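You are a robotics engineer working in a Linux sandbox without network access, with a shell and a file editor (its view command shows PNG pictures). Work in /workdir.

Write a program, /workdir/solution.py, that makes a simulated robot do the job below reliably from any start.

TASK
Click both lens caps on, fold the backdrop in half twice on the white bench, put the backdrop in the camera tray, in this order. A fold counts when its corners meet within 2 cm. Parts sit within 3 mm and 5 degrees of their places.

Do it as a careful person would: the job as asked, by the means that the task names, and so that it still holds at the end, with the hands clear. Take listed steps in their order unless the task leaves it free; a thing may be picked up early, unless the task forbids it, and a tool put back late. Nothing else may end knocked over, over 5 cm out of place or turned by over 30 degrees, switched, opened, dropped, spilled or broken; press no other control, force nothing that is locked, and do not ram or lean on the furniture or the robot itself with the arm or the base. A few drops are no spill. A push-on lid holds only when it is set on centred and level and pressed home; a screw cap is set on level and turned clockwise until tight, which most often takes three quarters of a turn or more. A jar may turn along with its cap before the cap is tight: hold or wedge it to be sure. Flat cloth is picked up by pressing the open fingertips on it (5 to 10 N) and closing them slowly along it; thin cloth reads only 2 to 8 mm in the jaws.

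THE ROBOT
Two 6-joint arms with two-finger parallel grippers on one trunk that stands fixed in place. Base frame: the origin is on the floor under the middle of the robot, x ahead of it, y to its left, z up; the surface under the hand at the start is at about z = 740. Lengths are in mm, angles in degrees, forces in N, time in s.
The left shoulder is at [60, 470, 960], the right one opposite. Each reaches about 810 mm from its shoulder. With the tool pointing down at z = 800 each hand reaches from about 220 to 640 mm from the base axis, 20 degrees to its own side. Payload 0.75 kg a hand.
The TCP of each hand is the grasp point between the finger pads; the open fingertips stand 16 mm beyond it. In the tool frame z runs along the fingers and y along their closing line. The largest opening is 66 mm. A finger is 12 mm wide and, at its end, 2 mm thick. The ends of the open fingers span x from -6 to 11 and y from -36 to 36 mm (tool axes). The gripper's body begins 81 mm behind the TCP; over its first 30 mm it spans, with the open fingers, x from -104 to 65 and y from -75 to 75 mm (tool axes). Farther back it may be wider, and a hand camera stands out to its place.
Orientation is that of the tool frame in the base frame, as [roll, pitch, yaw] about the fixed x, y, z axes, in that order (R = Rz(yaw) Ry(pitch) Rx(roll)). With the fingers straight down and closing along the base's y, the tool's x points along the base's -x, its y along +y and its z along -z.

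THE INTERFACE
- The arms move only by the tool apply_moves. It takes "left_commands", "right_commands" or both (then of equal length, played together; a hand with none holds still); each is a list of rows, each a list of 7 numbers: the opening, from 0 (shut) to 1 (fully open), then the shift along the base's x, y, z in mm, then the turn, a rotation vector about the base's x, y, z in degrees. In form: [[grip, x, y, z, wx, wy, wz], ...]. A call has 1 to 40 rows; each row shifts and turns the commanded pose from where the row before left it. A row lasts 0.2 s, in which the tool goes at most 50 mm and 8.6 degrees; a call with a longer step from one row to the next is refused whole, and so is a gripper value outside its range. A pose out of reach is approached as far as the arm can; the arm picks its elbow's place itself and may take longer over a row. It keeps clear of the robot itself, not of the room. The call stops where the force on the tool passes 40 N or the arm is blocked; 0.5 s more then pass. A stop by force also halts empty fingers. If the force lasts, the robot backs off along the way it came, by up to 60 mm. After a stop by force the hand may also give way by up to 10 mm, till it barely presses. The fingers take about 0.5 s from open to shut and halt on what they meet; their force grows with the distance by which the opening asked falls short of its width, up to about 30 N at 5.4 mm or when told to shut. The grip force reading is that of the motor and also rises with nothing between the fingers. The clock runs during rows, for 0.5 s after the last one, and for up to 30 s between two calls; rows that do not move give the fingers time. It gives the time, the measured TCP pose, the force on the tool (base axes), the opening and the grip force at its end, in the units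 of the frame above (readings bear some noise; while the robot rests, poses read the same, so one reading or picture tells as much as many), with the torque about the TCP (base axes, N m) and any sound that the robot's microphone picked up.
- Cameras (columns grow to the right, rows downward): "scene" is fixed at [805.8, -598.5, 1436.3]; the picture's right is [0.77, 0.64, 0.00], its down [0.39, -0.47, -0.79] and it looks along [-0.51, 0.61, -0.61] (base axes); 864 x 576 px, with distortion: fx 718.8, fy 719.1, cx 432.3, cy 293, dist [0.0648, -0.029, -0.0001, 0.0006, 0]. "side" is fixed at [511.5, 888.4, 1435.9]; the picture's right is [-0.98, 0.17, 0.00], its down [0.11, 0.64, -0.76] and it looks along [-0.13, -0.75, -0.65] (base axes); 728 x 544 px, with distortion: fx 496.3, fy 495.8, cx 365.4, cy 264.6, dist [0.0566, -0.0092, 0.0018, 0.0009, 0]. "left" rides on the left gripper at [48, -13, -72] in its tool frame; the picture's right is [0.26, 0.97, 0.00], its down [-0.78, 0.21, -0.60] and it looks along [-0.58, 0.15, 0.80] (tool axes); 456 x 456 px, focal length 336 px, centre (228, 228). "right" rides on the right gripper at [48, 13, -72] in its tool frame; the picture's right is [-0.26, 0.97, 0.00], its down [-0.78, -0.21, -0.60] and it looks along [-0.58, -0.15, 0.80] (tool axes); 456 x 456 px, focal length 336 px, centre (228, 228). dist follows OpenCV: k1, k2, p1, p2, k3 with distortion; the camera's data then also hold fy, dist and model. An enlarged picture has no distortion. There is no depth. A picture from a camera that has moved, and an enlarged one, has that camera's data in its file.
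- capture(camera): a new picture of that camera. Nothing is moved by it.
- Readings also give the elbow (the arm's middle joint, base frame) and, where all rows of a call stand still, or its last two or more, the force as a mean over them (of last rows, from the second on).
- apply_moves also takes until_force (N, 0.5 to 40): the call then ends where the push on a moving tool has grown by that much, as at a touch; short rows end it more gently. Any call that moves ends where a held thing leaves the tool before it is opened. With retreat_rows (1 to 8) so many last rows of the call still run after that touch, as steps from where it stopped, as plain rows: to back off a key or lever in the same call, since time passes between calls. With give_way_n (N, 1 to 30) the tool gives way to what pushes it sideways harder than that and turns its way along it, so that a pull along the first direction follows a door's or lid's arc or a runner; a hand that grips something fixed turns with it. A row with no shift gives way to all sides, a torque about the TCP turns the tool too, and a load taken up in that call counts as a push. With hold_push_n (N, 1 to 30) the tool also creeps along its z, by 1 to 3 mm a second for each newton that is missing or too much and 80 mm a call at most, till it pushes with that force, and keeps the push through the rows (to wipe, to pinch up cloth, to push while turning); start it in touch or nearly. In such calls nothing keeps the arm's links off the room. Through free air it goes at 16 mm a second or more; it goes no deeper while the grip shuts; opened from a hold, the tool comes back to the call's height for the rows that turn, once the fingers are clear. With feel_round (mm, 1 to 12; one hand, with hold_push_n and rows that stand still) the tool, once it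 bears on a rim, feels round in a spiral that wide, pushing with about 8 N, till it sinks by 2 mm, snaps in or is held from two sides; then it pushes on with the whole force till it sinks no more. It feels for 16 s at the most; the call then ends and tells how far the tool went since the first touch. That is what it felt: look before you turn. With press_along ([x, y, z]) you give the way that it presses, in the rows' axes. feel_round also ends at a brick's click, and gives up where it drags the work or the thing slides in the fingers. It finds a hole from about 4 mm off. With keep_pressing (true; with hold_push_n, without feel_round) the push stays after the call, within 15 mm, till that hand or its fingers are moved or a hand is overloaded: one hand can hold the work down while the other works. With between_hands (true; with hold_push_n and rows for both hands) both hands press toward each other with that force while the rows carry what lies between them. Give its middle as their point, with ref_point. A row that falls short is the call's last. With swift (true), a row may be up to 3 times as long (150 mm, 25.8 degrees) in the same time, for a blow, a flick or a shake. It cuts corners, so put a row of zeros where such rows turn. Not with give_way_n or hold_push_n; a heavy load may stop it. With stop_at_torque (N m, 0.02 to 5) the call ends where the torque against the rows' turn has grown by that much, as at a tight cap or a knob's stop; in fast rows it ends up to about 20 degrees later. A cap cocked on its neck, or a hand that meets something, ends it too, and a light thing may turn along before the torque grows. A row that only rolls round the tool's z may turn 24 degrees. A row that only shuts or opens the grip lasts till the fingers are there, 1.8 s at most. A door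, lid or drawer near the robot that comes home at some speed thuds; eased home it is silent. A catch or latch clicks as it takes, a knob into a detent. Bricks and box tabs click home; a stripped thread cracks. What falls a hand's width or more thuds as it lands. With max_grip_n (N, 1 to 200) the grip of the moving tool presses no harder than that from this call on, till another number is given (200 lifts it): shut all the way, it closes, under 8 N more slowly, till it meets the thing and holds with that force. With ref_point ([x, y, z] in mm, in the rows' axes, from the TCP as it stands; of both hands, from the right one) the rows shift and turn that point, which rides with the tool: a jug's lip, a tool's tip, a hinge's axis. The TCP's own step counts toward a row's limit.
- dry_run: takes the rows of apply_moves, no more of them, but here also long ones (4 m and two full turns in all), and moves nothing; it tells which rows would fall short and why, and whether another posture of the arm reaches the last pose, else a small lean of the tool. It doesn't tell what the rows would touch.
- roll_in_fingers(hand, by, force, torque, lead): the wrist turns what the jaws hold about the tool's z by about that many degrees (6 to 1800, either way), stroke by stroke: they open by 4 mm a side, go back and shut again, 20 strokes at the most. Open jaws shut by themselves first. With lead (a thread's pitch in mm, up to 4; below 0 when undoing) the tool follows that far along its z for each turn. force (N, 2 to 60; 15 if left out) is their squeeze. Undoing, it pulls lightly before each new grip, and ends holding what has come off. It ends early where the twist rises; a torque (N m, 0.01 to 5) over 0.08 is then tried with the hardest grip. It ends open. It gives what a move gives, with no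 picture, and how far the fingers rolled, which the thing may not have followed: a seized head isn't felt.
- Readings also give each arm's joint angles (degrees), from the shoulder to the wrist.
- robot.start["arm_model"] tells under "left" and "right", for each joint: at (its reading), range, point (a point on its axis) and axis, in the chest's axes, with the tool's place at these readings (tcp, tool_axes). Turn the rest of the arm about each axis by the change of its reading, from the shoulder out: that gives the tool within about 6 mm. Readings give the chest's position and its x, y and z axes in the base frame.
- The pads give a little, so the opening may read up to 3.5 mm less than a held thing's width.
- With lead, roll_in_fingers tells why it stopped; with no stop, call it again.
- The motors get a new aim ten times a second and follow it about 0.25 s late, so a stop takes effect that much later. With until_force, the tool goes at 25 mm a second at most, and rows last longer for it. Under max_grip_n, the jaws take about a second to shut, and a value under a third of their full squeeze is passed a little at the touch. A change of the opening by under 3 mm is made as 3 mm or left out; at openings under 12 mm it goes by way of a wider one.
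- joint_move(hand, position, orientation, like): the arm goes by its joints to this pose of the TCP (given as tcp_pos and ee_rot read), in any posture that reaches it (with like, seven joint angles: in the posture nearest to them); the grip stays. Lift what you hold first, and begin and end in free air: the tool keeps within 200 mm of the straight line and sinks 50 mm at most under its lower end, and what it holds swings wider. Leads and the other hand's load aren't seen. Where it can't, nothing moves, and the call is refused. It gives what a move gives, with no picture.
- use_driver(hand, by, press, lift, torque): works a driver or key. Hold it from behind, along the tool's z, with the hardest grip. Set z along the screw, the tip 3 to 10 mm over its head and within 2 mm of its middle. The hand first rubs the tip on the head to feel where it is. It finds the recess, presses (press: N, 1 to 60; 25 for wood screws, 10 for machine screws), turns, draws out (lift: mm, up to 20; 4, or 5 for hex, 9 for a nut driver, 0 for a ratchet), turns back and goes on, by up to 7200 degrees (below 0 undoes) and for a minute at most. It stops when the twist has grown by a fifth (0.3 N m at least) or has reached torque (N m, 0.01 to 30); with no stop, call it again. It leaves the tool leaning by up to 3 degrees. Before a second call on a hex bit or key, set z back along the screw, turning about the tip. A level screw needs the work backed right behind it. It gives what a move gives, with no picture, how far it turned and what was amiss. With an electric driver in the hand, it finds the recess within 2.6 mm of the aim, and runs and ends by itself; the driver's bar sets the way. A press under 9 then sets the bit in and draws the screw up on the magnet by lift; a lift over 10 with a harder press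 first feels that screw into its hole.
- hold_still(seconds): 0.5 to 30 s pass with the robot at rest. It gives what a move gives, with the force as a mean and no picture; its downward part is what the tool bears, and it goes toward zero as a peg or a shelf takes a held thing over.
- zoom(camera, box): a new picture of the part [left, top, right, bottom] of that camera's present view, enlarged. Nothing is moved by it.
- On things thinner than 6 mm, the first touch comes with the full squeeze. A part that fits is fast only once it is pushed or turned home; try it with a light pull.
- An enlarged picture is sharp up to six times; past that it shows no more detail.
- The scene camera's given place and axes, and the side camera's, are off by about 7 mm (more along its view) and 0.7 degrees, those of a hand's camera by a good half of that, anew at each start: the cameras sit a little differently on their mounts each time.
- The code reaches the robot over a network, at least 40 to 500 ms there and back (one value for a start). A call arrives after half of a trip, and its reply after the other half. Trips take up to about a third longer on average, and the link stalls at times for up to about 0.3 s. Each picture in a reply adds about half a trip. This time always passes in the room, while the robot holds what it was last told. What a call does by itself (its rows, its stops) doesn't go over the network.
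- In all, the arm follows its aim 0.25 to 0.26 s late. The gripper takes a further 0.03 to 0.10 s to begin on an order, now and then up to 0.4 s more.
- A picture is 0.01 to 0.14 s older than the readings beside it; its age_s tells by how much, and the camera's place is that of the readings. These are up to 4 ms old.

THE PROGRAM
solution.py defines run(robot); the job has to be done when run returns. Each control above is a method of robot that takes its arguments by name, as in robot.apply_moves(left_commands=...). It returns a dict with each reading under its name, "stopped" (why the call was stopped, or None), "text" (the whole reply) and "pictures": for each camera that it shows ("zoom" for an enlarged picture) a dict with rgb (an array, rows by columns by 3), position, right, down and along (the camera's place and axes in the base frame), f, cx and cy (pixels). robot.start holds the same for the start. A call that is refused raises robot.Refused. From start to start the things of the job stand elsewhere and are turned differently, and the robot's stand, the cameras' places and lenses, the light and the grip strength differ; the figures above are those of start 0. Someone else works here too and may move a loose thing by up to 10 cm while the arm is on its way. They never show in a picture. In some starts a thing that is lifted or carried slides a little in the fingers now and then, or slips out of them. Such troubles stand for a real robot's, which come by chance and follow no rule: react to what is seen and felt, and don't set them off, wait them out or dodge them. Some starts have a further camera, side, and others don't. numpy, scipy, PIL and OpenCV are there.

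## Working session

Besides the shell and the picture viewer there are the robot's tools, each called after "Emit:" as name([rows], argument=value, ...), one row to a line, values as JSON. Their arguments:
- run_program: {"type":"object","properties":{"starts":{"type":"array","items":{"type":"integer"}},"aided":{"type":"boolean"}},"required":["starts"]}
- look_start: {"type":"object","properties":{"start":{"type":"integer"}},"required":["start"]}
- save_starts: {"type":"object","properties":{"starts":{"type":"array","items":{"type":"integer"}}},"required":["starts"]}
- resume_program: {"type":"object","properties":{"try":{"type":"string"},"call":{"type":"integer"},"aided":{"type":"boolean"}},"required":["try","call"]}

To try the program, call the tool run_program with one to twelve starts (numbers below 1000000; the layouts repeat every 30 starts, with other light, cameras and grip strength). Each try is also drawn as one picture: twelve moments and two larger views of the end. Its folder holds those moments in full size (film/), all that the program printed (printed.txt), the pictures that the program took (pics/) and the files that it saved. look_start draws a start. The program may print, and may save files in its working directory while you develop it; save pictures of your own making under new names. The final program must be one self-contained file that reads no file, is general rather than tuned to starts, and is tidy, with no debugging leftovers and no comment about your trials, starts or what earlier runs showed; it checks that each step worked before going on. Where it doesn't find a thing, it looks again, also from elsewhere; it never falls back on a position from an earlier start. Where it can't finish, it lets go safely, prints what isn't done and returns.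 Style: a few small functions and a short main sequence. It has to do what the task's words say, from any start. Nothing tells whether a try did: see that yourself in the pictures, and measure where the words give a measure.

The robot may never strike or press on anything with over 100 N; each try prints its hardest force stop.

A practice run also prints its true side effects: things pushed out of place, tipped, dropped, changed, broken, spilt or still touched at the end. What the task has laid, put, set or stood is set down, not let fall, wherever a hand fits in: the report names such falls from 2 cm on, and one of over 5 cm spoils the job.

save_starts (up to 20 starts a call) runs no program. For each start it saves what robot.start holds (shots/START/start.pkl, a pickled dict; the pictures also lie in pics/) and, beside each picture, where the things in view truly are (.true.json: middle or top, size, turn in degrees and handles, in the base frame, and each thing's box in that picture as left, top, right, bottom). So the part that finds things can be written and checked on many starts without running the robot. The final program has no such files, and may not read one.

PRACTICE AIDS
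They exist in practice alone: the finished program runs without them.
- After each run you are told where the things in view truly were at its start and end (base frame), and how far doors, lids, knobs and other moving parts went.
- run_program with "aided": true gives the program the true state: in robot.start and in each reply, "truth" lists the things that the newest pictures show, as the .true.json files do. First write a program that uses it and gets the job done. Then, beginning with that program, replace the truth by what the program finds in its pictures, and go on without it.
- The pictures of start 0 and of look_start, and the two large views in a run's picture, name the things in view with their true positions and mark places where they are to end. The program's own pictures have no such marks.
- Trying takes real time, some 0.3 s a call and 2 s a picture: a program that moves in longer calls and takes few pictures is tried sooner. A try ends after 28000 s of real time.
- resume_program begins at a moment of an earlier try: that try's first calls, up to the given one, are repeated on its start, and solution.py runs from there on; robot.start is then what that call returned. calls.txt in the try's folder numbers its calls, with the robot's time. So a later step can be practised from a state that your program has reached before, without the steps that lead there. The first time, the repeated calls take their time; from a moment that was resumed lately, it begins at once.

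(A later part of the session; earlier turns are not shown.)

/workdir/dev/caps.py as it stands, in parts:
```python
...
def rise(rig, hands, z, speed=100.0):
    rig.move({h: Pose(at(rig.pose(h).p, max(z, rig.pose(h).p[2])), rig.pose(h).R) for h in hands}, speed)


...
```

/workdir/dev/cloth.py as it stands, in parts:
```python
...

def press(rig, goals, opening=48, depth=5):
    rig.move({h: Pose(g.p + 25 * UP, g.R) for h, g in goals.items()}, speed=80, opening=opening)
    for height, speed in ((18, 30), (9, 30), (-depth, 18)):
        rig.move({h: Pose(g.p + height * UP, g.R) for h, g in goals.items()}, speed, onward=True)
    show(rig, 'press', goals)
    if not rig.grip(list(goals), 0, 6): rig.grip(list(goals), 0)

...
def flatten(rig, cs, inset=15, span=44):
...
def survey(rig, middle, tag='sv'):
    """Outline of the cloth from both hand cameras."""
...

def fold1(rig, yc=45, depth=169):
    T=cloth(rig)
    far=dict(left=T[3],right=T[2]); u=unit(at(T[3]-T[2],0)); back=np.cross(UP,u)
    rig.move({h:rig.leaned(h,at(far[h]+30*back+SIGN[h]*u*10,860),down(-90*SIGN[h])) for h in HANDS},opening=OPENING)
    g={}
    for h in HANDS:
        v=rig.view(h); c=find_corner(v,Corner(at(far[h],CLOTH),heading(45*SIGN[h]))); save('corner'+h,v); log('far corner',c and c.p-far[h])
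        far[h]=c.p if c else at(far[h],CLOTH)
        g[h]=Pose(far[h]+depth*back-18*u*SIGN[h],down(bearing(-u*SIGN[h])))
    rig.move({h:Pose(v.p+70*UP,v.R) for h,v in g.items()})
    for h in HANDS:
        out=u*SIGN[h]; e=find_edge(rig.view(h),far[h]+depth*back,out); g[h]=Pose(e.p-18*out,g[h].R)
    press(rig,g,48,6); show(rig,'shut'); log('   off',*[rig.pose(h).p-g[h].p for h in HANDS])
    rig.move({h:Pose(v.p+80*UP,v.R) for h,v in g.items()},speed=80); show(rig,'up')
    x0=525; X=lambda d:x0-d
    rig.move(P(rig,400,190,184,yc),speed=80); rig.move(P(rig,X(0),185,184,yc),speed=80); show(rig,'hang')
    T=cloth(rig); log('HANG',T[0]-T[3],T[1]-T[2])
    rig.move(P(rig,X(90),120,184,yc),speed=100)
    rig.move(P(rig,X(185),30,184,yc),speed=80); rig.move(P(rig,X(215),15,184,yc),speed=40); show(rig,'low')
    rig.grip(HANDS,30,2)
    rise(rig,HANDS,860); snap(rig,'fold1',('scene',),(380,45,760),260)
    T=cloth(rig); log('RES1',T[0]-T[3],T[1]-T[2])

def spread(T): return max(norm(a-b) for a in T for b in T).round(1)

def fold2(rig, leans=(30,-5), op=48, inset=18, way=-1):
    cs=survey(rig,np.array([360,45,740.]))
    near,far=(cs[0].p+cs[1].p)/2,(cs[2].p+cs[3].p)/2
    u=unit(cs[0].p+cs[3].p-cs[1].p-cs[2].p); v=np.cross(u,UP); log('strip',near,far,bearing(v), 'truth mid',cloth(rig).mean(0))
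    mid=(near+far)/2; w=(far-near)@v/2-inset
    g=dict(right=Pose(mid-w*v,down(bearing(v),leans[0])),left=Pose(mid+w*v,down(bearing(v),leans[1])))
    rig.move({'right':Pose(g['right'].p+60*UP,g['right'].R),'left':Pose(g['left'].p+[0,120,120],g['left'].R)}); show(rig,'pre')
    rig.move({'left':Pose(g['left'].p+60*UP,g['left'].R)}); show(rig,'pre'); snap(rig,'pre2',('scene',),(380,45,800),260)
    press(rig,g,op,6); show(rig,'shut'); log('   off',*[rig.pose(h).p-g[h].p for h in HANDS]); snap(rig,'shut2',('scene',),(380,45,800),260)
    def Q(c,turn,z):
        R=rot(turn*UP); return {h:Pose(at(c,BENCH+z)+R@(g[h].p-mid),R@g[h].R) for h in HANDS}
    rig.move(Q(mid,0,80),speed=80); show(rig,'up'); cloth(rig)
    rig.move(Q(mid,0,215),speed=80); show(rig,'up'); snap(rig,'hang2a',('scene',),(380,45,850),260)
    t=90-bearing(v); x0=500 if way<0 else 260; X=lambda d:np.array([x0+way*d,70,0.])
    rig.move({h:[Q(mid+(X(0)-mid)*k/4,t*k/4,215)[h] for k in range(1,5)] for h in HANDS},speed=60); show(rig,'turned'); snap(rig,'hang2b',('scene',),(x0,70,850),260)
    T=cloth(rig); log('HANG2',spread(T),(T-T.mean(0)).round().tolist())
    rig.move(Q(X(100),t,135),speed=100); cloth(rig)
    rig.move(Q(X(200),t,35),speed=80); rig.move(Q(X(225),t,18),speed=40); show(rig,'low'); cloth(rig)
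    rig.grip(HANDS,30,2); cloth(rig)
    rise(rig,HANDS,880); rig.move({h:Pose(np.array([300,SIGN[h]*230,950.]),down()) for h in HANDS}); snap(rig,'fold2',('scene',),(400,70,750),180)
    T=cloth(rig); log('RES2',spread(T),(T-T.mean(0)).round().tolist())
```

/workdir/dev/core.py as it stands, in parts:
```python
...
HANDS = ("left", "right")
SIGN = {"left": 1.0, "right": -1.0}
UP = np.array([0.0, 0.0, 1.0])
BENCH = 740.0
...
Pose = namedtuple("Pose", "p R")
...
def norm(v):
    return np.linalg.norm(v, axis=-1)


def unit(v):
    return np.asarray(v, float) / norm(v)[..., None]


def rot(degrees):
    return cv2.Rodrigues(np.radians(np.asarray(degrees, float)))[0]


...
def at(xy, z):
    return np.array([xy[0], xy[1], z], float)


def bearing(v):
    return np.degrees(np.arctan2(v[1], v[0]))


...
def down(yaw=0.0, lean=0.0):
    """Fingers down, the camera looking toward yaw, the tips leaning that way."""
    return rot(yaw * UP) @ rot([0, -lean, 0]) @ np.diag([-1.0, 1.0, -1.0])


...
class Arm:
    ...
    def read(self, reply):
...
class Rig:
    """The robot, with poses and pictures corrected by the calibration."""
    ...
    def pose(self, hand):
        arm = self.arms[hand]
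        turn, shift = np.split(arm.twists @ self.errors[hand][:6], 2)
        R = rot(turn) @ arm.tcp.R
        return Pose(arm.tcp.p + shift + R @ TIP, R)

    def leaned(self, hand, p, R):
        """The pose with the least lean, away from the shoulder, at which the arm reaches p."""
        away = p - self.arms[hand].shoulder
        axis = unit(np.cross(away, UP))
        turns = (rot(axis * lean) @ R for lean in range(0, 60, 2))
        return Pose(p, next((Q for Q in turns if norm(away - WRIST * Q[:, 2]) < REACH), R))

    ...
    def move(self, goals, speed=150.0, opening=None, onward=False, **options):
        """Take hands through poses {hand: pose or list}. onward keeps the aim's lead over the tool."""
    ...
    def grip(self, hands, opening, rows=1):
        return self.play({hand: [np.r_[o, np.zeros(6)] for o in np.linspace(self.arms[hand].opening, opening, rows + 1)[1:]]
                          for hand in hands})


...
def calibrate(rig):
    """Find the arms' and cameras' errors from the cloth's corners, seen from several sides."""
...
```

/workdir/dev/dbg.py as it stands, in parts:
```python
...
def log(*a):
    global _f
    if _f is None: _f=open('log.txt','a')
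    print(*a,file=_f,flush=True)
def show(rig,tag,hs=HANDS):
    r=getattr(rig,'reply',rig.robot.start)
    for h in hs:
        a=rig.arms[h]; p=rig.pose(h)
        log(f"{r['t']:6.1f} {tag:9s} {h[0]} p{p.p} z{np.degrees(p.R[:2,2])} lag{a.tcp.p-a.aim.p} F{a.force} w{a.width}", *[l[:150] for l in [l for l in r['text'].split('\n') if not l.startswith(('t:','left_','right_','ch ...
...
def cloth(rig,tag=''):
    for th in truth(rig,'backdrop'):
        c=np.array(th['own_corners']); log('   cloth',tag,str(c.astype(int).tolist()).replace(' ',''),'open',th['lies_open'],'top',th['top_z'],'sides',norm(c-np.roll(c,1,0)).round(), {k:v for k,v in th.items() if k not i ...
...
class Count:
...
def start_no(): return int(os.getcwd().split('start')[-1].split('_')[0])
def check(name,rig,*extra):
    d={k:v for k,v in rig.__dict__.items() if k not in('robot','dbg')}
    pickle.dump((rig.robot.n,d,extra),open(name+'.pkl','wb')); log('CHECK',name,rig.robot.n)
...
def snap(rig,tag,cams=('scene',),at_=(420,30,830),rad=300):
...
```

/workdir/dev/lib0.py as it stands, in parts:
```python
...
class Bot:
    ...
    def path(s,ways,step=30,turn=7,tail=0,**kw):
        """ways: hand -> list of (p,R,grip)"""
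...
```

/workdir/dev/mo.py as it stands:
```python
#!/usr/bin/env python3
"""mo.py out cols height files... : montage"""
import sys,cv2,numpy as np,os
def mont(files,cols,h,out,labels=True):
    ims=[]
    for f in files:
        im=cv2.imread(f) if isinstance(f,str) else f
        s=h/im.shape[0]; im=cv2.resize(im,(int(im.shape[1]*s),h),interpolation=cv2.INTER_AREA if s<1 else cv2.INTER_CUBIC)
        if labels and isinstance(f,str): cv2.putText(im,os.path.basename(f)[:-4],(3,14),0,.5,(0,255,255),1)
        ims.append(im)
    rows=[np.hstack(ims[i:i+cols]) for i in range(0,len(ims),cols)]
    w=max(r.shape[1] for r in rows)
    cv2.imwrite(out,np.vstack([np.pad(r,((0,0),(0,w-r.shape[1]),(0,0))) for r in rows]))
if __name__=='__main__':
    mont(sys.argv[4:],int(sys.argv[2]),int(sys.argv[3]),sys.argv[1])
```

Emit:
run_program(starts=[2,4,7,10], aided=true)

```text
start 2: the program ran to its end; ended at 133 s after 87 calls; force stops 0; side effects: none; picture: runs/017_start2/film.png
truly, at the start (base frame, mm): lens cap middle [368.0, -241.0, 747.0], turned -97.0 degrees; lens cap middle [296.0, -319.0, 747.0], turned -55.0 degrees; backdrop middle [495.0, 29.0, 751.0], its own corners [[350.0, 154.0, 741.0], [403.0, -125.0, 741.0], [639.0, -96.0, 741.0], [592.0, 188.0, 741.0]], 53% lying open; white bench top [595.0, 470.0, 740.0], turned -90.0 degrees; backdrop tray top [465.0, 405.0, 744.0], turned -90.0 degrees; camera tray middle [465.0, 405.0, 757.0], turned -90.0 degrees
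truly, at the end (base frame, mm): lens cap middle [368.0, -241.0, 747.0], turned -97.0 degrees; lens cap middle [296.0, -319.0, 747.0], turned -55.0 degrees; backdrop middle [322.0, 34.0, 759.0], its own corners [[304.0, 104.0, 741.0], [385.0, -10.0, 749.0], [409.0, 69.0, 742.0], [382.0, 115.0, 741.0]], 22% lying open; white bench top [595.0, 470.0, 740.0], turned -90.0 degrees; backdrop tray top [465.0, 405.0, 744.0], turned -90.0 degrees; camera tray middle [465.0, 405.0, 757.0], turned -90.0 degrees

start 4: the program ran to its end; ended at 130 s after 88 calls; force stops 0; side effects: none; picture: runs/017_start4/film.png
truly, at the start (base frame, mm): lens cap middle [350.0, -252.0, 747.0], turned -69.0 degrees; lens cap middle [290.0, -349.0, 747.0], turned -94.0 degrees; backdrop middle [495.0, 29.0, 751.0], its own corners [[350.0, 154.0, 741.0], [403.0, -125.0, 741.0], [639.0, -96.0, 741.0], [592.0, 188.0, 741.0]], 53% lying open; white bench top [595.0, 470.0, 740.0], turned -90.0 degrees; backdrop tray top [465.0, 405.0, 744.0], turned -90.0 degrees; camera tray middle [465.0, 405.0, 757.0], turned -90.0 degrees
truly, at the end (base frame, mm): lens cap middle [350.0, -252.0, 747.0], turned -69.0 degrees; lens cap middle [290.0, -349.0, 747.0], turned -94.0 degrees; backdrop middle [344.0, 47.0, 753.0], its own corners [[330.0, 139.0, 741.0], [439.0, -21.0, 750.0], [456.0, 102.0, 741.0], [376.0, 158.0, 741.0]], 27% lying open; white bench top [595.0, 470.0, 740.0], turned -90.0 degrees; backdrop tray top [465.0, 405.0, 744.0], turned -90.0 degrees; camera tray middle [465.0, 405.0, 757.0], turned -90.0 degrees

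start 7: the program ran to its end; ended at 149 s after 87 calls; force stops 0; side effects: none; picture: runs/017_start7/film.png
truly, at the start (base frame, mm): lens cap middle [380.0, -228.0, 747.0], turned -55.0 degrees; lens cap middle [288.0, -302.0, 747.0], turned -90.0 degrees; backdrop middle [495.0, 29.0, 751.0], its own corners [[350.0, 154.0, 741.0], [403.0, -125.0, 741.0], [639.0, -96.0, 741.0], [592.0, 188.0, 741.0]], 53% lying open; white bench top [595.0, 470.0, 740.0], turned -90.0 degrees; backdrop tray top [465.0, 405.0, 744.0], turned -90.0 degrees; camera tray middle [465.0, 405.0, 757.0], turned -90.0 degrees
truly, at the end (base frame, mm): lens cap middle [380.0, -228.0, 747.0], turned -55.0 degrees; lens cap middle [288.0, -302.0, 747.0], turned -90.0 degrees; backdrop middle [332.0, 69.0, 749.0], its own corners [[365.0, 141.0, 741.0], [434.0, 120.0, 749.0], [429.0, 158.0, 741.0], [377.0, 140.0, 743.0]], 26% lying open; white bench top [595.0, 470.0, 740.0], turned -90.0 degrees; backdrop tray top [465.0, 405.0, 744.0], turned -90.0 degrees; camera tray middle [465.0, 405.0, 757.0], turned -90.0 degrees

start 10: the program ran to its end; ended at 164 s after 88 calls; force stops 0; side effects: none; picture: runs/017_start10/film.png
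truly, at the start (base frame, mm): lens cap middle [332.0, -256.0, 747.0], turned -95.0 degrees; lens cap middle [372.0, -370.0, 747.0], turned -89.0 degrees; backdrop middle [495.0, 29.0, 751.0], its own corners [[350.0, 154.0, 741.0], [403.0, -125.0, 741.0], [639.0, -96.0, 741.0], [592.0, 188.0, 741.0]], 53% lying open; white bench top [595.0, 470.0, 740.0], turned -90.0 degrees; backdrop tray top [465.0, 405.0, 744.0], turned -90.0 degrees
truly, at the end (base frame, mm): lens cap middle [332.0, -256.0, 747.0], turned -95.0 degrees; lens cap middle [372.0, -370.0, 747.0], turned -89.0 degrees; backdrop middle [407.0, 38.0, 750.0], its own corners [[264.0, 31.0, 741.0], [310.0, -1.0, 741.0], [330.0, 129.0, 741.0], [304.0, 130.0, 741.0]], 33% lying open; white bench top [595.0, 470.0, 740.0], turned -90.0 degrees; backdrop tray top [465.0, 405.0, 744.0], turned -90.0 degrees; camera tray middle [465.0, 405.0, 757.0], turned -90.0 degrees
```

```bash
cd /workdir/runs; for s in 2 4 7 10; do grep RES1 017_start$s/log.txt; done; sed -n '/CHECK fold1/,$p' 017_start2/log.txt | cut -c1-210;  python3 ../dev/mo.py /tmp/m.png 3 400 017_start2/s0{6,7,8,9}*.png 017_start2/s1*.png 017_start2/sv_left.png
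```

```text
RES1 [-16.  10.  -1.] [-4. 12. -2.]
RES1 [-14.  14.  -1.] [-3. 16.  1.]
RES1 [-12.  14.  -2.] [-1.  9. -3.]
RES1 [-15.  12.  -1.] [-6. 15.  0.]
CHECK fold1 63
   survey [292.  247.9 741. ] [291.8 249.3 741. ]
   survey [ 291.2 -156.9  741. ] [ 290.6 -157.7  741. ]
   survey [ 458.8 -151.9  741. ] [ 459.9 -153.8  741. ]
   survey [455.1 245.3 741. ] [455.2 240.  741. ]
   cloth  [[431,251,741],[437,-143,751],[441,-155,753],[447,241,742]] open 0.53 top 757.0 sides [ 19. 394.  13. 396.] 
strip [291.2  45.8 741. ] [457.6  43.1 741. ] 0.251835666453295 truth mid [439.   48.5 746.8]
  97.2 pre       l p[432.8 169.5 862.5] z[-5.1  0.9] lag[-5.   2.4  3.3] F[-10.5   7.3   0.1] w65.9
  97.2 pre       r p[299.   40.4 804.9] z[27.9  0.2] lag[-4.2 -7.2  2.3] F[ -3.9 -12.8   1.4] w65.9
  98.9 pre       l p[436.1  47.6 801.7] z[-4.2 -0.8] lag[-2.2  5.2  1.1] F[-13.9  12.7   0.9] w65.9
  98.9 pre       r p[299.7  41.2 804.7] z[28.2  0.3] lag[-3.5 -6.4  2. ] F[ -3.4 -11.    1.4] w65.9
   cloth pre2 [[431,251,741],[437,-143,751],[441,-155,753],[447,241,742]] open 0.53 top 757.0 sides [ 19. 394.  13. 396.] 
 104.2 press     r p[312.2  49.9 749.6] z[29.2  1.2] lag[-1.3 -1.  17.7] F[ -5.1 -12.7  16.7] w48.3
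 104.2 press     l p[441.6  42.5 744.9] z[-4.7 -0.6] lag[-2.2 -0.4 12.5] F[-12.   12.5  10.8] w47.8
 111.9 shut      l p[443.5  40.  744.8] z[-4.6 -1.1] lag[-0.3 -2.8 12.5] F[-2.1  0.9 10.4] w7.3
 111.9 shut      r p[314.4  52.8 749.9] z[29.5  2. ] lag[ 1.   1.7 17.9] F[ 0.  -0.3 15.6] w6.8
   off [ 4.  -4.8  3.8] [5.3 8.6 8.9]
   cloth shut2 [[440,246,741],[425,-129,750],[427,-141,753],[470,216,742]] open 0.49 top 764.0 sides [ 42. 375.  13. 360.] 
 114.1 up        l p[433.2  51.6 795.7] z[-6.6  1.5] lag[ -6.3   6.3 -24.1] F[ 2.8 -2.3 -4.8] w2.2
 114.1 up        r p[306.4  36.  802.2] z[29.  -1.4] lag[ -3.8  -7.3 -17.8] F[ 4.   9.  -4.5] w1.9
   cloth  [[397,239,741],[437,-116,750],[445,-119,755],[431,213,742]] open 0.46 top 815.0 sides [ 43. 357.  10. 333.] 
 116.1 up        l p[437.7  45.5 918.2] z[-4.8 -0.8] lag[0. 0. 0.] F[-6.7  8.1 -0.7] w2.2 left hand out of reach, approached as far as the arm can: row 7 (row 7: the arm is stretched; short by 8.0 mm and 0.0 de
 116.1 up        r p[306.8  38.2 904.1] z[29. -2.] lag[0. 0. 0.] F[-0.4 -1.9 -6.1] w1.9 left hand out of reach, approached as far as the arm can: row 7 (row 7: the arm is stretched; short by 8.0 mm and 0.0 degr
   cloth hang2a [[397,144,742],[407,-13,745],[461,27,741],[461,69,741]] open 0.22 top 931.0 sides [ 99. 157.  67.  42.] 
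 117.6 turned    l p[443.7  56.  909.5] z[-6.   0.4] lag[0. 0. 0.] F[-0.7  0.8 -4. ] w2.2 left hand out of reach, approached as far as the arm can: row 3 (row 3: the arm is stretched; short by 10.0 mm and 3.0 d
 117.6 turned    r p[326.   35.9 936. ] z[28.2  4.8] lag[0. 0. 0.] F[ 4.8 16.2  0.3] w1.9 left hand out of reach, approached as far as the arm can: row 3 (row 3: the arm is stretched; short by 10.0 mm and 3.0 d
   cloth hang2b [[347,115,745],[371,-5,746],[411,29,741],[416,86,741]] open 0.14 top 948.0 sides [ 75. 122.  53.  57.] 
   cloth  [[347,115,745],[371,-5,746],[411,29,741],[416,86,741]] open 0.14 top 948.0 sides [ 75. 122.  53.  57.] 
HANG2 122.4 [[-39.0, 59.0, 2.0], [-15.0, -61.0, 3.0], [25.0, -27.0, -2.0], [30.0, 30.0, -2.0]]
   cloth  [[303,102,741],[383,-10,750],[416,62,741],[396,112,741]] open 0.17 top 904.0 sides [ 94. 138.  80.  54.] 
 125.0 low       l p[277.  135.7 782.3] z[ 1.8 -3.1] lag[ 2.   1.  24.2] F[ 2.4 -4.1  0.5] w2.2
 125.0 low       r p[275.6   3.7 780.2] z[-2.8 29.1] lag[ 1.6 -1.  22.1] F[3.2 5.  2.2] w1.9
   cloth  [[304,104,741],[385,-10,749],[409,69,742],[383,115,741]] open 0.2 top 801.0 sides [ 80. 140.  83.  53.] 
   cloth  [[304,104,741],[385,-10,749],[409,69,742],[382,115,741]] open 0.22 top 800.0 sides [ 79. 140.  83.  53.] 
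   cloth fold2 [[304,104,741],[385,-10,749],[409,69,742],[382,115,741]] open 0.22 top 800.0 sides [ 79. 140.  83.  53.] 
   cloth  [[304,104,741],[385,-10,749],[409,69,742],[382,115,741]] open 0.22 top 800.0 sides [ 79. 140.  83.  53.] 
RES2 140.1 [[-66.0, 34.0, -2.0], [15.0, -80.0, 6.0], [39.0, -0.0, -1.0], [12.0, 46.0, -2.0]]
CHECK fold2 87
```

View /tmp/m.png

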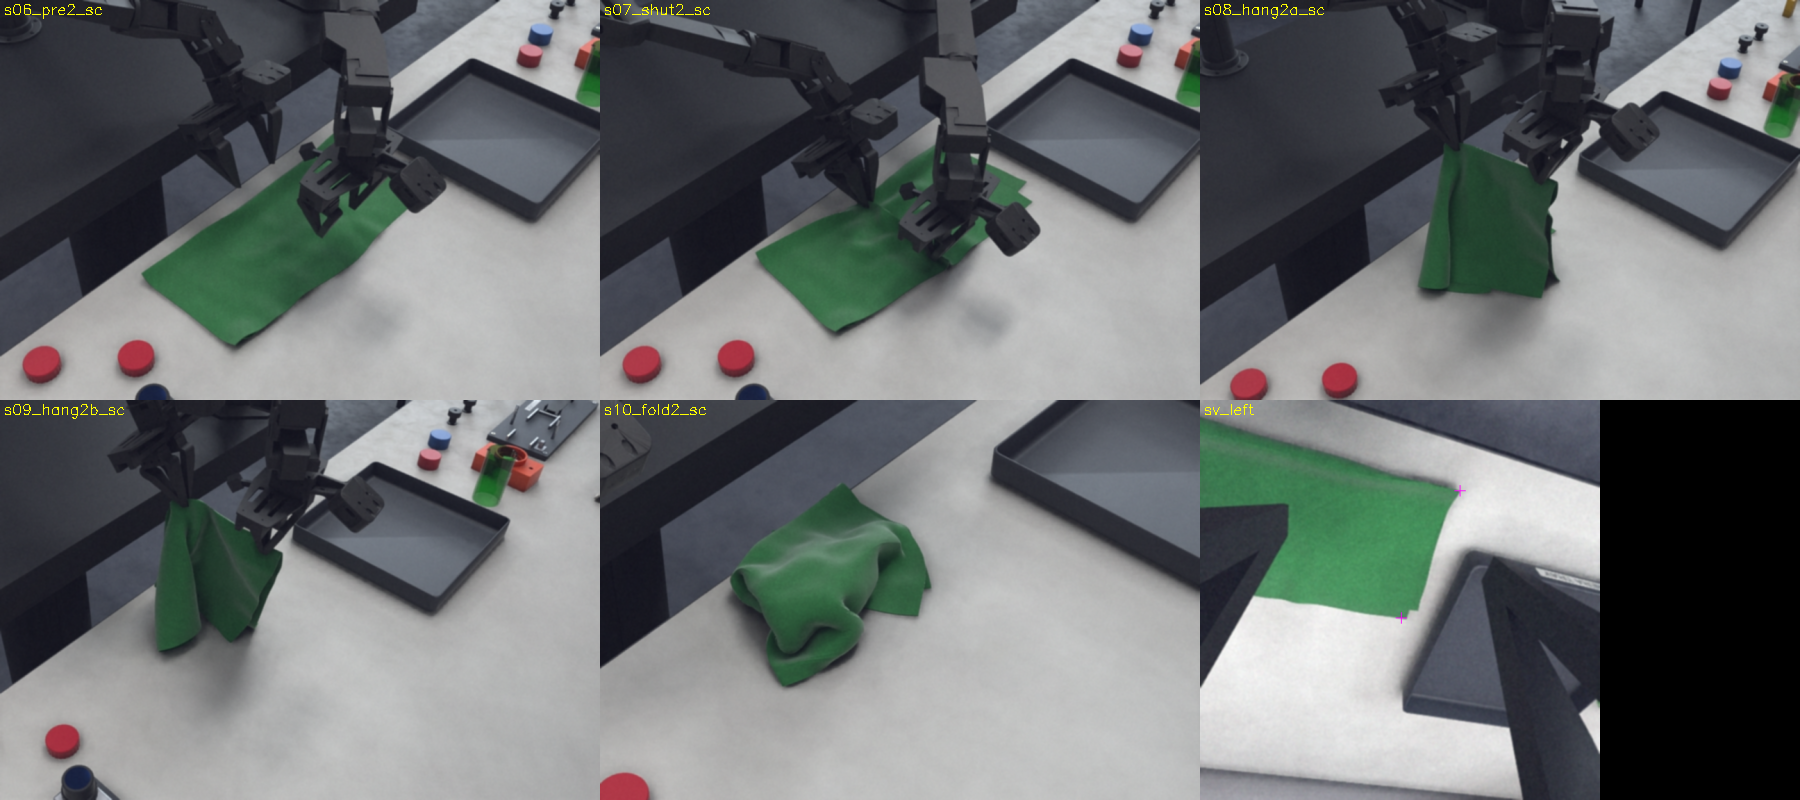

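```bash
cd /workdir/runs; for s in 4 7 10; do echo == $s; sed -n '/CHECK fold1/,$p' 017_start$s/log.txt | grep -E "press|shut|off| up |hang2" | cut -c1-125; done;  python3 ../dev/mo.py /tmp/m.png 4 400 017_start{4,7,10}/s{07,08,09,10}*.png
```

```text
== 4
 106.3 press     r p[314.6  49.9 748.5] z[33.5  0.9] lag[ 1.1 -1.5 14.1] F[ -4.5 -12.3  14.3] w46.2
 106.3 press     l p[440.2  42.8 742.8] z[-9.5 -0.4] lag[-4.   1.8 10.5] F[ 5.2 -5.9 12.3] w48.2
 109.8 shut      l p[441.2  41.6 744.7] z[-9.3 -0.9] lag[ 0.4 -0.4 -1. ] F[ 7.5 -8.1  0.7] w2.2
 109.8 shut      r p[315.8  51.3 749.1] z[33.4  1. ] lag[-0.4  0.1  0. ] F[-1.3 -4.6  0.5] w2.0
   off [ 0.9 -2.6  3.7] [4.5 6.  8.1]
   cloth shut2 [[457,242,741],[437,-129,749],[442,-139,753],[471,223,742]] open 0.49 top 767.0 sides [ 24. 372.  12. 363.] 
 111.8 up        l p[439.6  44.2 814.3] z[-10.2   0.4] lag[-0.2 -0.7 -5.8] F[-6.8  7.6  0.4] w2.2
 111.8 up        r p[311.5  39.3 801.6] z[32.5 -2. ] lag[ -0.   -4.8 -18.4] F[ 0.3 -1.7 -5.3] w2.0
 112.9 up        l p[440.9  43.3 837.7] z[-9.6 -0.1] lag[0. 0. 0.] F[-6.2  5.1  0.2] w2.2 left hand out of reach, approached 
 112.9 up        r p[312.   40.3 830.6] z[32.6 -2.2] lag[0. 0. 0.] F[ 0.3 -2.1 -5.4] w2.0 left hand out of reach, approached 
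   cloth hang2a [[434,216,743],[434,-104,750],[478,-80,741],[471,180,741]] open 0.43 top 852.0 sides [ 52. 320.  51. 260.] 
   cloth hang2b [[394,177,743],[410,-57,750],[454,-26,741],[435,147,741]] open 0.28 top 902.0 sides [ 51. 235.  55. 174.] 
== 7
 118.5 press     r p[311.7  50.8 746.3] z[24.8  0.7] lag[-3.4 -1.9 12.8] F[-2.3 -3.7 11.1] w60.3
 118.5 press     l p[440.3  44.  743.1] z[-9.8 -0.3] lag[-1.2  1.8  9.8] F[-14.   13.7   9.7] w59.9
 126.4 shut      l p[440.8  42.7 743.1] z[-9.5 -0.3] lag[-0.8  0.4  9.8] F[-2.9  3.7  8. ] w4.1
 126.4 shut      r p[314.   51.7 746.3] z[24.9  1. ] lag[-1.2 -1.1 12.8] F[-3.3 -6.8 10.7] w2.4
   off [ 2.3 -3.2  2.1] [4.9 5.3 5.3]
   cloth shut2 [[464,233,741],[444,-122,744],[445,-129,747],[476,217,743]] open 0.46 top 768.0 sides [ 20. 356.   8. 347.] 
 129.0 up        l p[431.   51.1 796. ] z[-11.4   1.5] lag[ -7.1   4.9 -24.5] F[ 7.7 -8.8 -5.3] w4.1
 129.0 up        r p[306.4  36.5 797.7] z[23.9 -1.6] lag[ -3.   -9.3 -22.2] F[ 4.7 10.2 -5.1] w2.3
 130.8 up        l p[433.7  49.  876.8] z[-9.9  0.3] lag[0. 0. 0.] F[-6.5  6.  -0.7] w4.0 left hand out of reach, approached 
 130.8 up        r p[306.2  36.5 869.6] z[23.9 -2.2] lag[0. 0. 0.] F[ 0.4  0.9 -5.8] w2.3 left hand out of reach, approached 
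   cloth hang2a [[451,152,741],[484,15,742],[494,9,741],[461,131,742]] open 0.26 top 897.0 sides [ 23. 141.  12. 126.] 
   cloth hang2b [[432,132,741],[459,29,747],[479,28,741],[444,112,742]] open 0.18 top 918.0 sides [ 23. 107.  21.  91.] 
== 10
 128.7 press     r p[311.   40.7 745.3] z[29.3  0.8] lag[-2.2 -0.2 15.1] F[ -5.4 -11.6  14.4] w36.0
 128.7 press     l p[436.3  39.6 742. ] z[-9.7 -0.6] lag[-2.7  4.2 11.3] F[ 10.9 -13.1  11. ] w36.0
 137.5 shut      l p[436.9  38.5 744.7] z[-9.3 -1.1] lag[ 0.5 -0.9  2.4] F[ 6.3 -6.5  0.2] w2.1
 137.5 shut      r p[312.8  43.3 746. ] z[29.5  1.4] lag[ 0.1 -0.1  0.1] F[-0.3  0.1  0.3] w3.1
   off [ 1.3 -2.   3.7] [3.6 5.  5. ]
   cloth shut2 [[440,237,741],[432,-137,748],[438,-146,753],[456,222,742]] open 0.48 top 766.0 sides [ 22. 374.  12. 369.] 
 140.1 up        l p[434.9  40.1 811.7] z[-10.6   0.2] lag[-0.6 -0.5 -8.4] F[-6.7  6.1 -2.1] w2.1
 140.1 up        r p[308.7  35.7 801.8] z[28.3 -0.9] lag[ -0.3  -2.6 -18.1] F[ 0.4 -1.9 -5.4] w3.1
 141.4 up        l p[435.3  38.1 842.1] z[-9.8 -0.4] lag[0. 0. 0.] F[ 0.5 -1.6 -0.3] w2.1 left hand out of reach, approached 
 141.4 up        r p[309.9  35.7 829.9] z[28.2 -0.9] lag[0. 0. 0.] F[ 1.1 -2.4 -6.3] w3.0 left hand out of reach, approached 
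   cloth hang2a [[437,186,742],[438,-95,747],[467,-86,741],[457,163,742]] open 0.38 top 856.0 sides [ 30. 281.  31. 249.] 
   cloth hang2b [[238,29,755],[264,4,767],[282,109,781],[225,102,780]] open 0.12 top 996.0 sides [ 78.  38. 107.  57.] 
```

View /tmp/m.png

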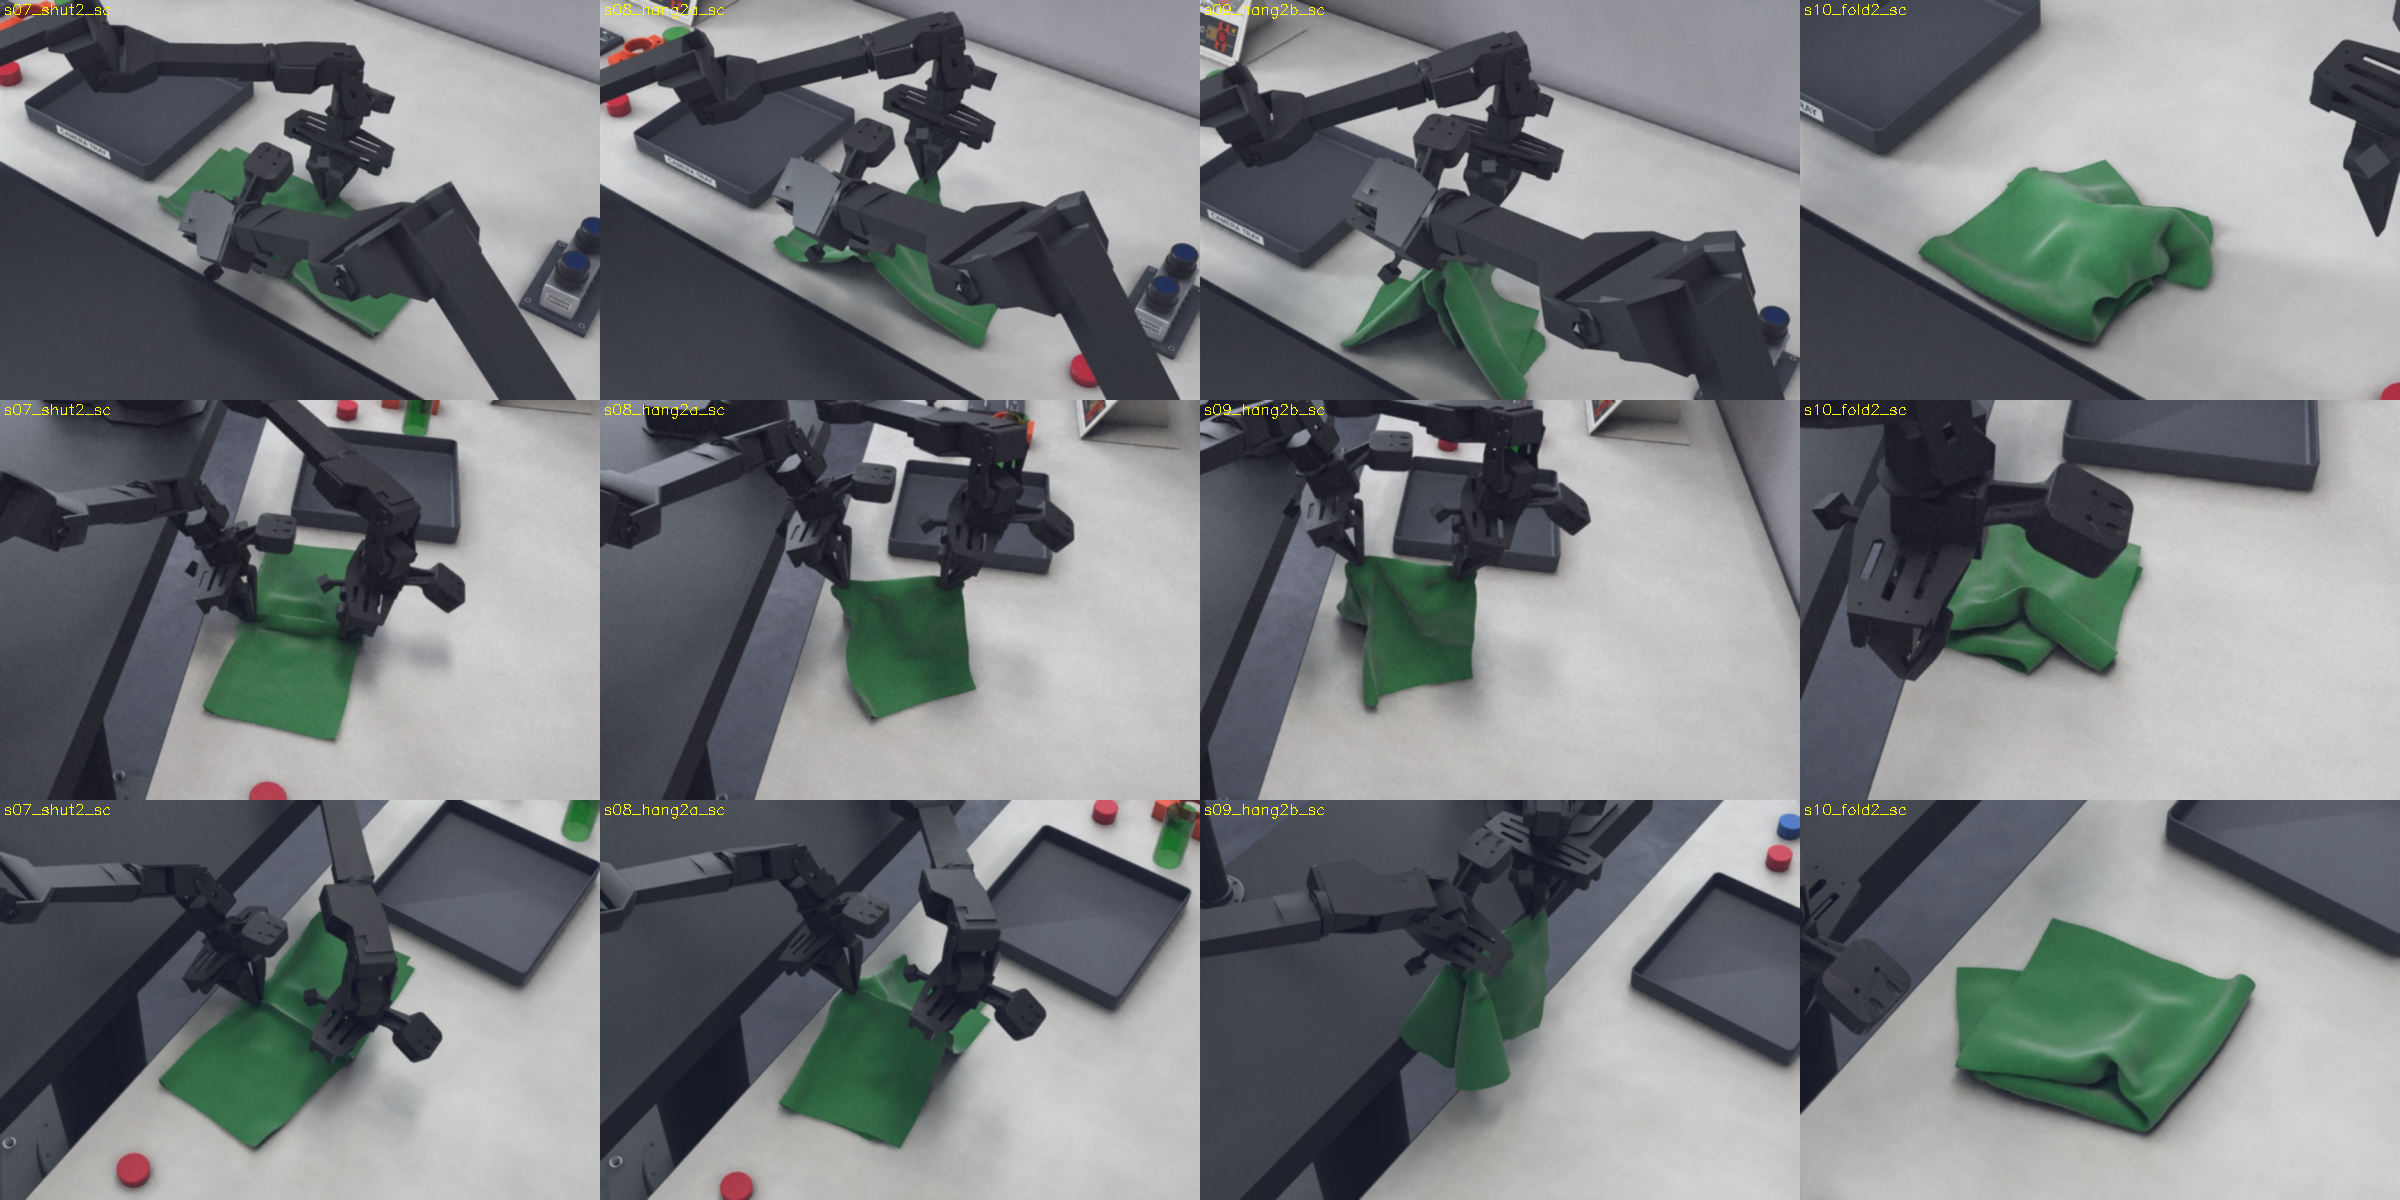

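```bash
cd /workdir
python3 dev/mo.py /tmp/m.png 2 600 shots/0/pics/000_scene.png shots/0/pics/000_side.png shots/4/pics/000_scene.png shots/7/pics/000_scene.png 2>&1 || ls shots/0 shots/0/pics
```

```text
(no output)
```

View /tmp/m.png

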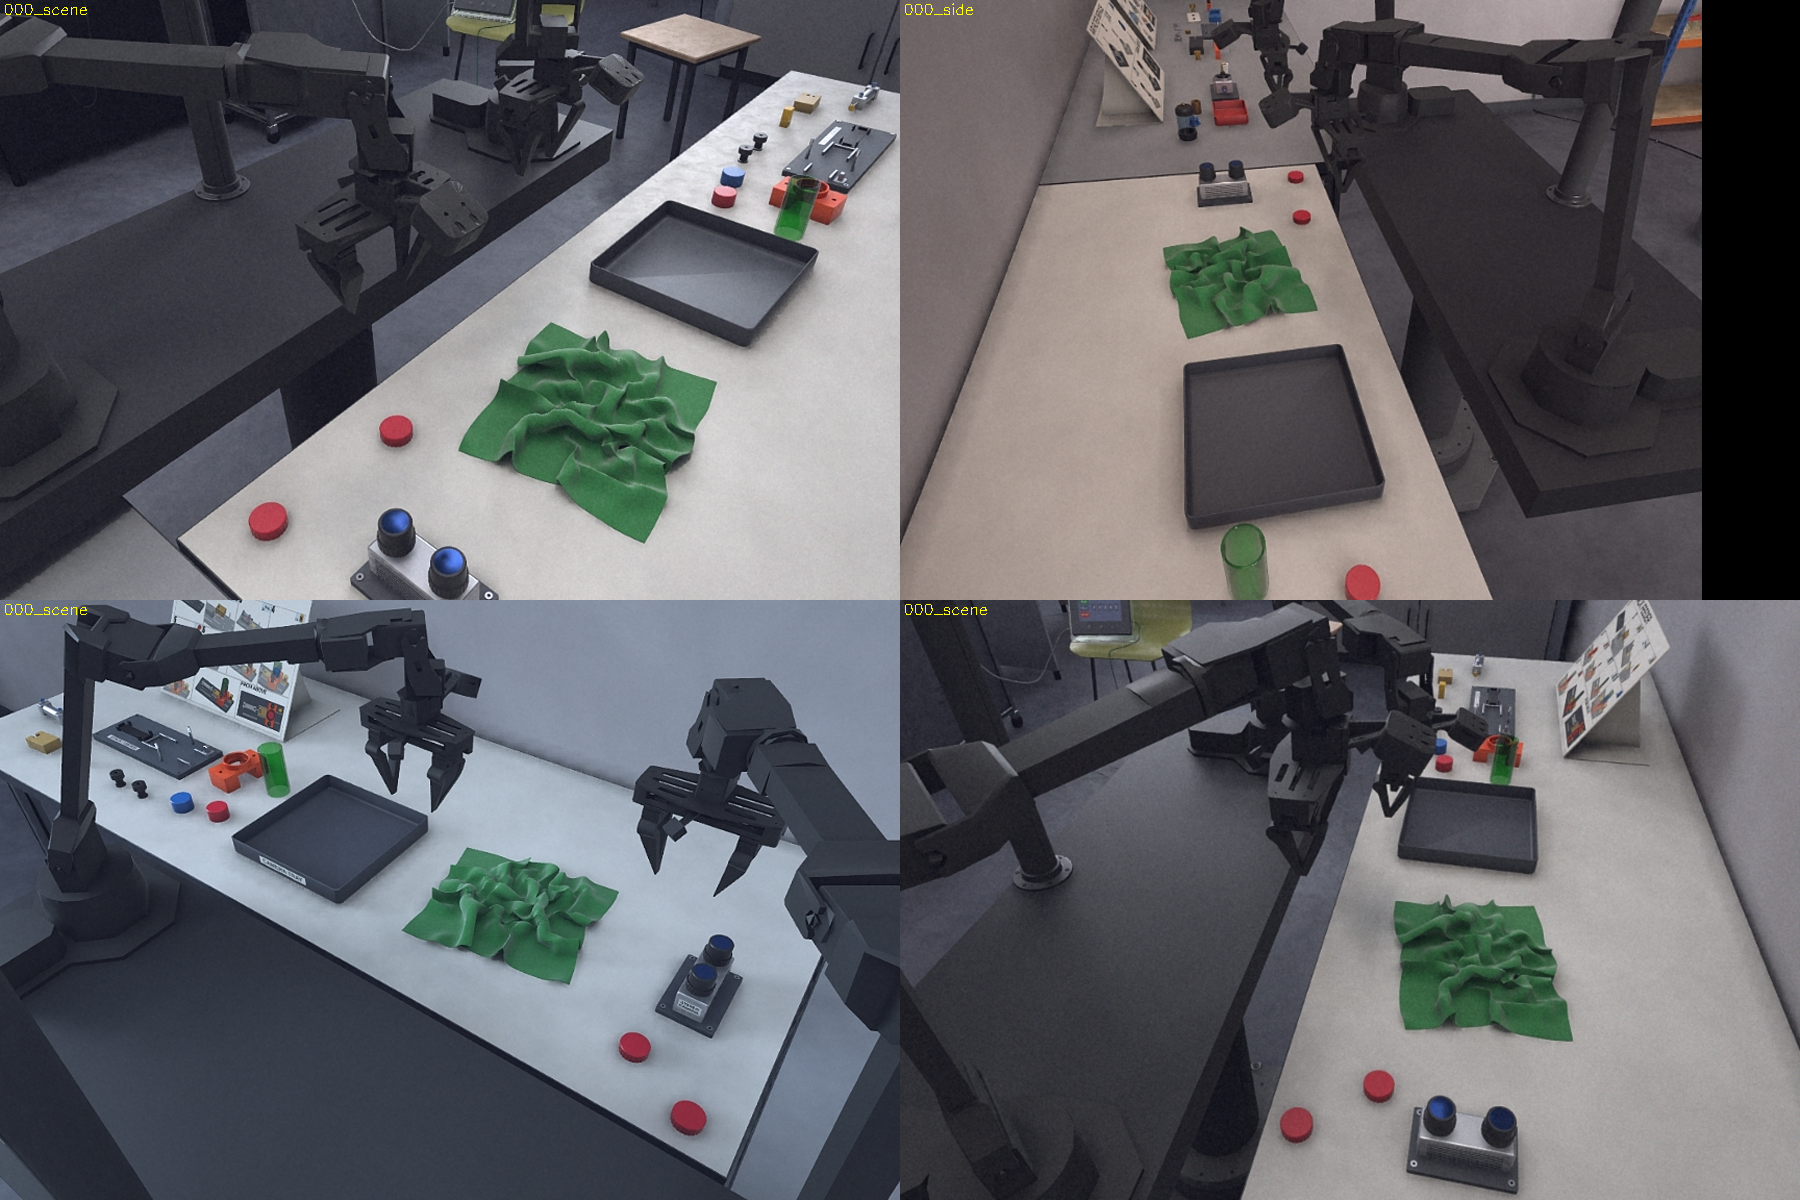

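```bash
cd /workdir; python3 - <<'E'
import numpy as np
def ray(o,r,d,a,f,c,p):
    v=np.array(r)*(p[0]-c[0])/f+np.array(d)*(p[1]-c[1])/f+np.array(a); return np.array(o),v/np.linalg.norm(v)
A=ray([805.8,-598.5,1436.3],[.77,.64,0],[.39,-.47,-.79],[-.51,.61,-.61],719,(432,293),(586.5,125.5))
B=ray([511.5,888.4,1435.9],[-.98,.17,0],[.11,.64,-.76],[-.13,-.75,-.65],496,(365,265),(570,441))
M=sum(np.eye(3)-np.outer(v,v) for o,v in (A,B)); b=sum((np.eye(3)-np.outer(v,v))@o for o,v in (A,B)); print(np.linalg.solve(M,b))
E
```

```text
[195.18012862 597.89752852 843.03484594]
```

```bash
cd /workdir
python3 - <<'E'
import re
s=open('dev/cloth.py').read()
s=s.replace("def fold1(rig, yc=45, depth=169):","def fold1(rig, tilt=(0,0), yc=48, depth=169):")
a=s.index("    x0=525; X=lambda d:x0-d"); b=s.index("    rig.grip(HANDS,30,2)\n    rise(rig,HANDS,860); snap(rig,'fold1'")
s=s[:a]+'''    def L(x,z,k=1): return {h:rig.leaned(h,np.array([x,yc+SIGN[h]*184,740+z]),rot([0,-t*k,0])@down(-90*SIGN[h])) for h,t in zip(HANDS,tilt)}
    rig.move(L(400,190,0),speed=80); rig.move(L(570,185,.5),speed=100); show(rig,'hang')
    T=cloth(rig); log('HANG',T[0]-T[3],T[1]-T[2])
    for x,z,k in ((480,120,1),(400,45,1),(370,35,1),(330,22,.3),(310,15,0)):
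        rig.move(L(x,z,k),speed=80); T=cloth(rig); log('LAY',x,T[0]-T[3],T[1]-T[2])
    show(rig,'low')
'''+s[b:]
a=s.index("def fold2(")
s=s[:a]+'''def lens_(rig,tag):
    T=cloth(rig); log('LEN',tag,'lower',round(T[0,1]-T[1,1]),'upper',round(T[3,1]-T[2,1]),T[0]-T[3],T[1]-T[2],[rig.arms[h].width for h in HANDS],[rig.arms[h].force[2] for h in HANDS])

def fold2(rig, trials, way=-1, leans=(27,0), inset=18, tilt=0):
    cs=survey(rig,np.array([360,45,740.]))
    near,far=(cs[0].p+cs[1].p)/2,(cs[2].p+cs[3].p)/2
    u=unit(cs[0].p+cs[3].p-cs[1].p-cs[2].p); v=np.cross(u,UP); log('strip',near,far,bearing(v), 'truth mid',cloth(rig).mean(0))
    mid=(near+far)/2; w=(far-near)@v/2-inset
    g=dict(right=Pose(mid-w*v,down(bearing(v),leans[0])),left=Pose(mid+w*v,down(bearing(v),leans[1])))
    rig.move({h:Pose(g[h].p+60*UP,g[h].R) for h in HANDS}); show(rig,'pre'); lens_(rig,'before')
    for i,(op,depth,rows) in enumerate(trials):
        if i: rig.grip(HANDS,trials[i-1][0],trials[i-1][2]); lens_(rig,'opened'); rise(rig,HANDS,790); lens_(rig,'free')
        press(rig,g,op,depth,rows); lens_(rig,f'shut {op} {depth} {rows}'); log('   off',*[rig.pose(h).p-g[h].p for h in HANDS])
    snap(rig,'shut2',('scene',),(380,45,800),260)
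    def Q(c,turn,z,t=0):
        R=rot(turn*UP); return {h:rig.leaned(h,at(c,BENCH+z)+R@(g[h].p-mid),rot([0,-t,0])@R@g[h].R) for h in HANDS}
    rig.move(Q(mid,0,80),speed=80); show(rig,'up'); lens_(rig,'up')
    rig.move(Q(mid+[0,10,0],0,225),speed=80); show(rig,'up'); snap(rig,'hang2a',('scene',),(380,45,850),260)
    t=90-bearing(v); x0=530 if way<0 else 270; X=lambda d:np.array([x0+way*d,50,0.])
    m2=np.array([400,50,0.])
    rig.move({h:[Q(mid+(m2-mid)*k/4,t*k/4,225)[h] for k in range(1,5)]+[Q(X(0),t,215)[h]] for h in HANDS},speed=80); show(rig,'turned'); snap(rig,'hang2b',('scene',),(x0,50,850),260)
    T=cloth(rig); log('HANG2',spread(T),(T-T.mean(0)).round().tolist())
    rig.move(Q(X(100),t,135,tilt),speed=100); cloth(rig)
    rig.move(Q(X(200),t,35,tilt/2),speed=80); rig.move(Q(X(225),t,18),speed=40); show(rig,'low'); T=cloth(rig); log('LOW2',spread(T),(T-T.mean(0)).round().tolist())
    rig.grip(HANDS,30,2); cloth(rig)
    rise(rig,HANDS,880); rig.move({h:Pose(np.array([300,SIGN[h]*260,950.]),down()) for h in HANDS}); snap(rig,'fold2',('scene',),(400,50,750),180)
    T=cloth(rig); log('RES2',spread(T),(T-T.mean(0)).round().tolist())
'''
s=s.replace("def press(rig, goals, opening=48, depth=5):","def press(rig, goals, opening=48, depth=5, rows=6):").replace("rig.grip(list(goals), 0, 6)","rig.grip(list(goals), 0, rows)")
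open('dev/cloth.py','w').write(s)
E
cat > solution.py <<'E'
import sys; sys.path.insert(0,'/workdir/dev')
from dbg import *
from cloth import *
VAR={2:((45,45),[(66,6,6)],-1),4:((45,20),[(66,6,1)],1),7:((45,0),[(66,14,3)],-1),10:((30,30),[(66,0,3)],1),13:((55,30),[(66,6,3),(66,6,3)],-1),17:((45,20),[(66,20,1)],1)}
def run(robot):
    var=VAR[start_no()]; log(var)
    rig=Rig(Count(robot)); cs=calibrate(rig)
    flatten(rig,cs,9); check('flat',rig)
    fold1(rig,var[0]); check('fold1',rig)
    fold2(rig,*var[1:]); check('fold2',rig)
E
```

```text
(no output)
```

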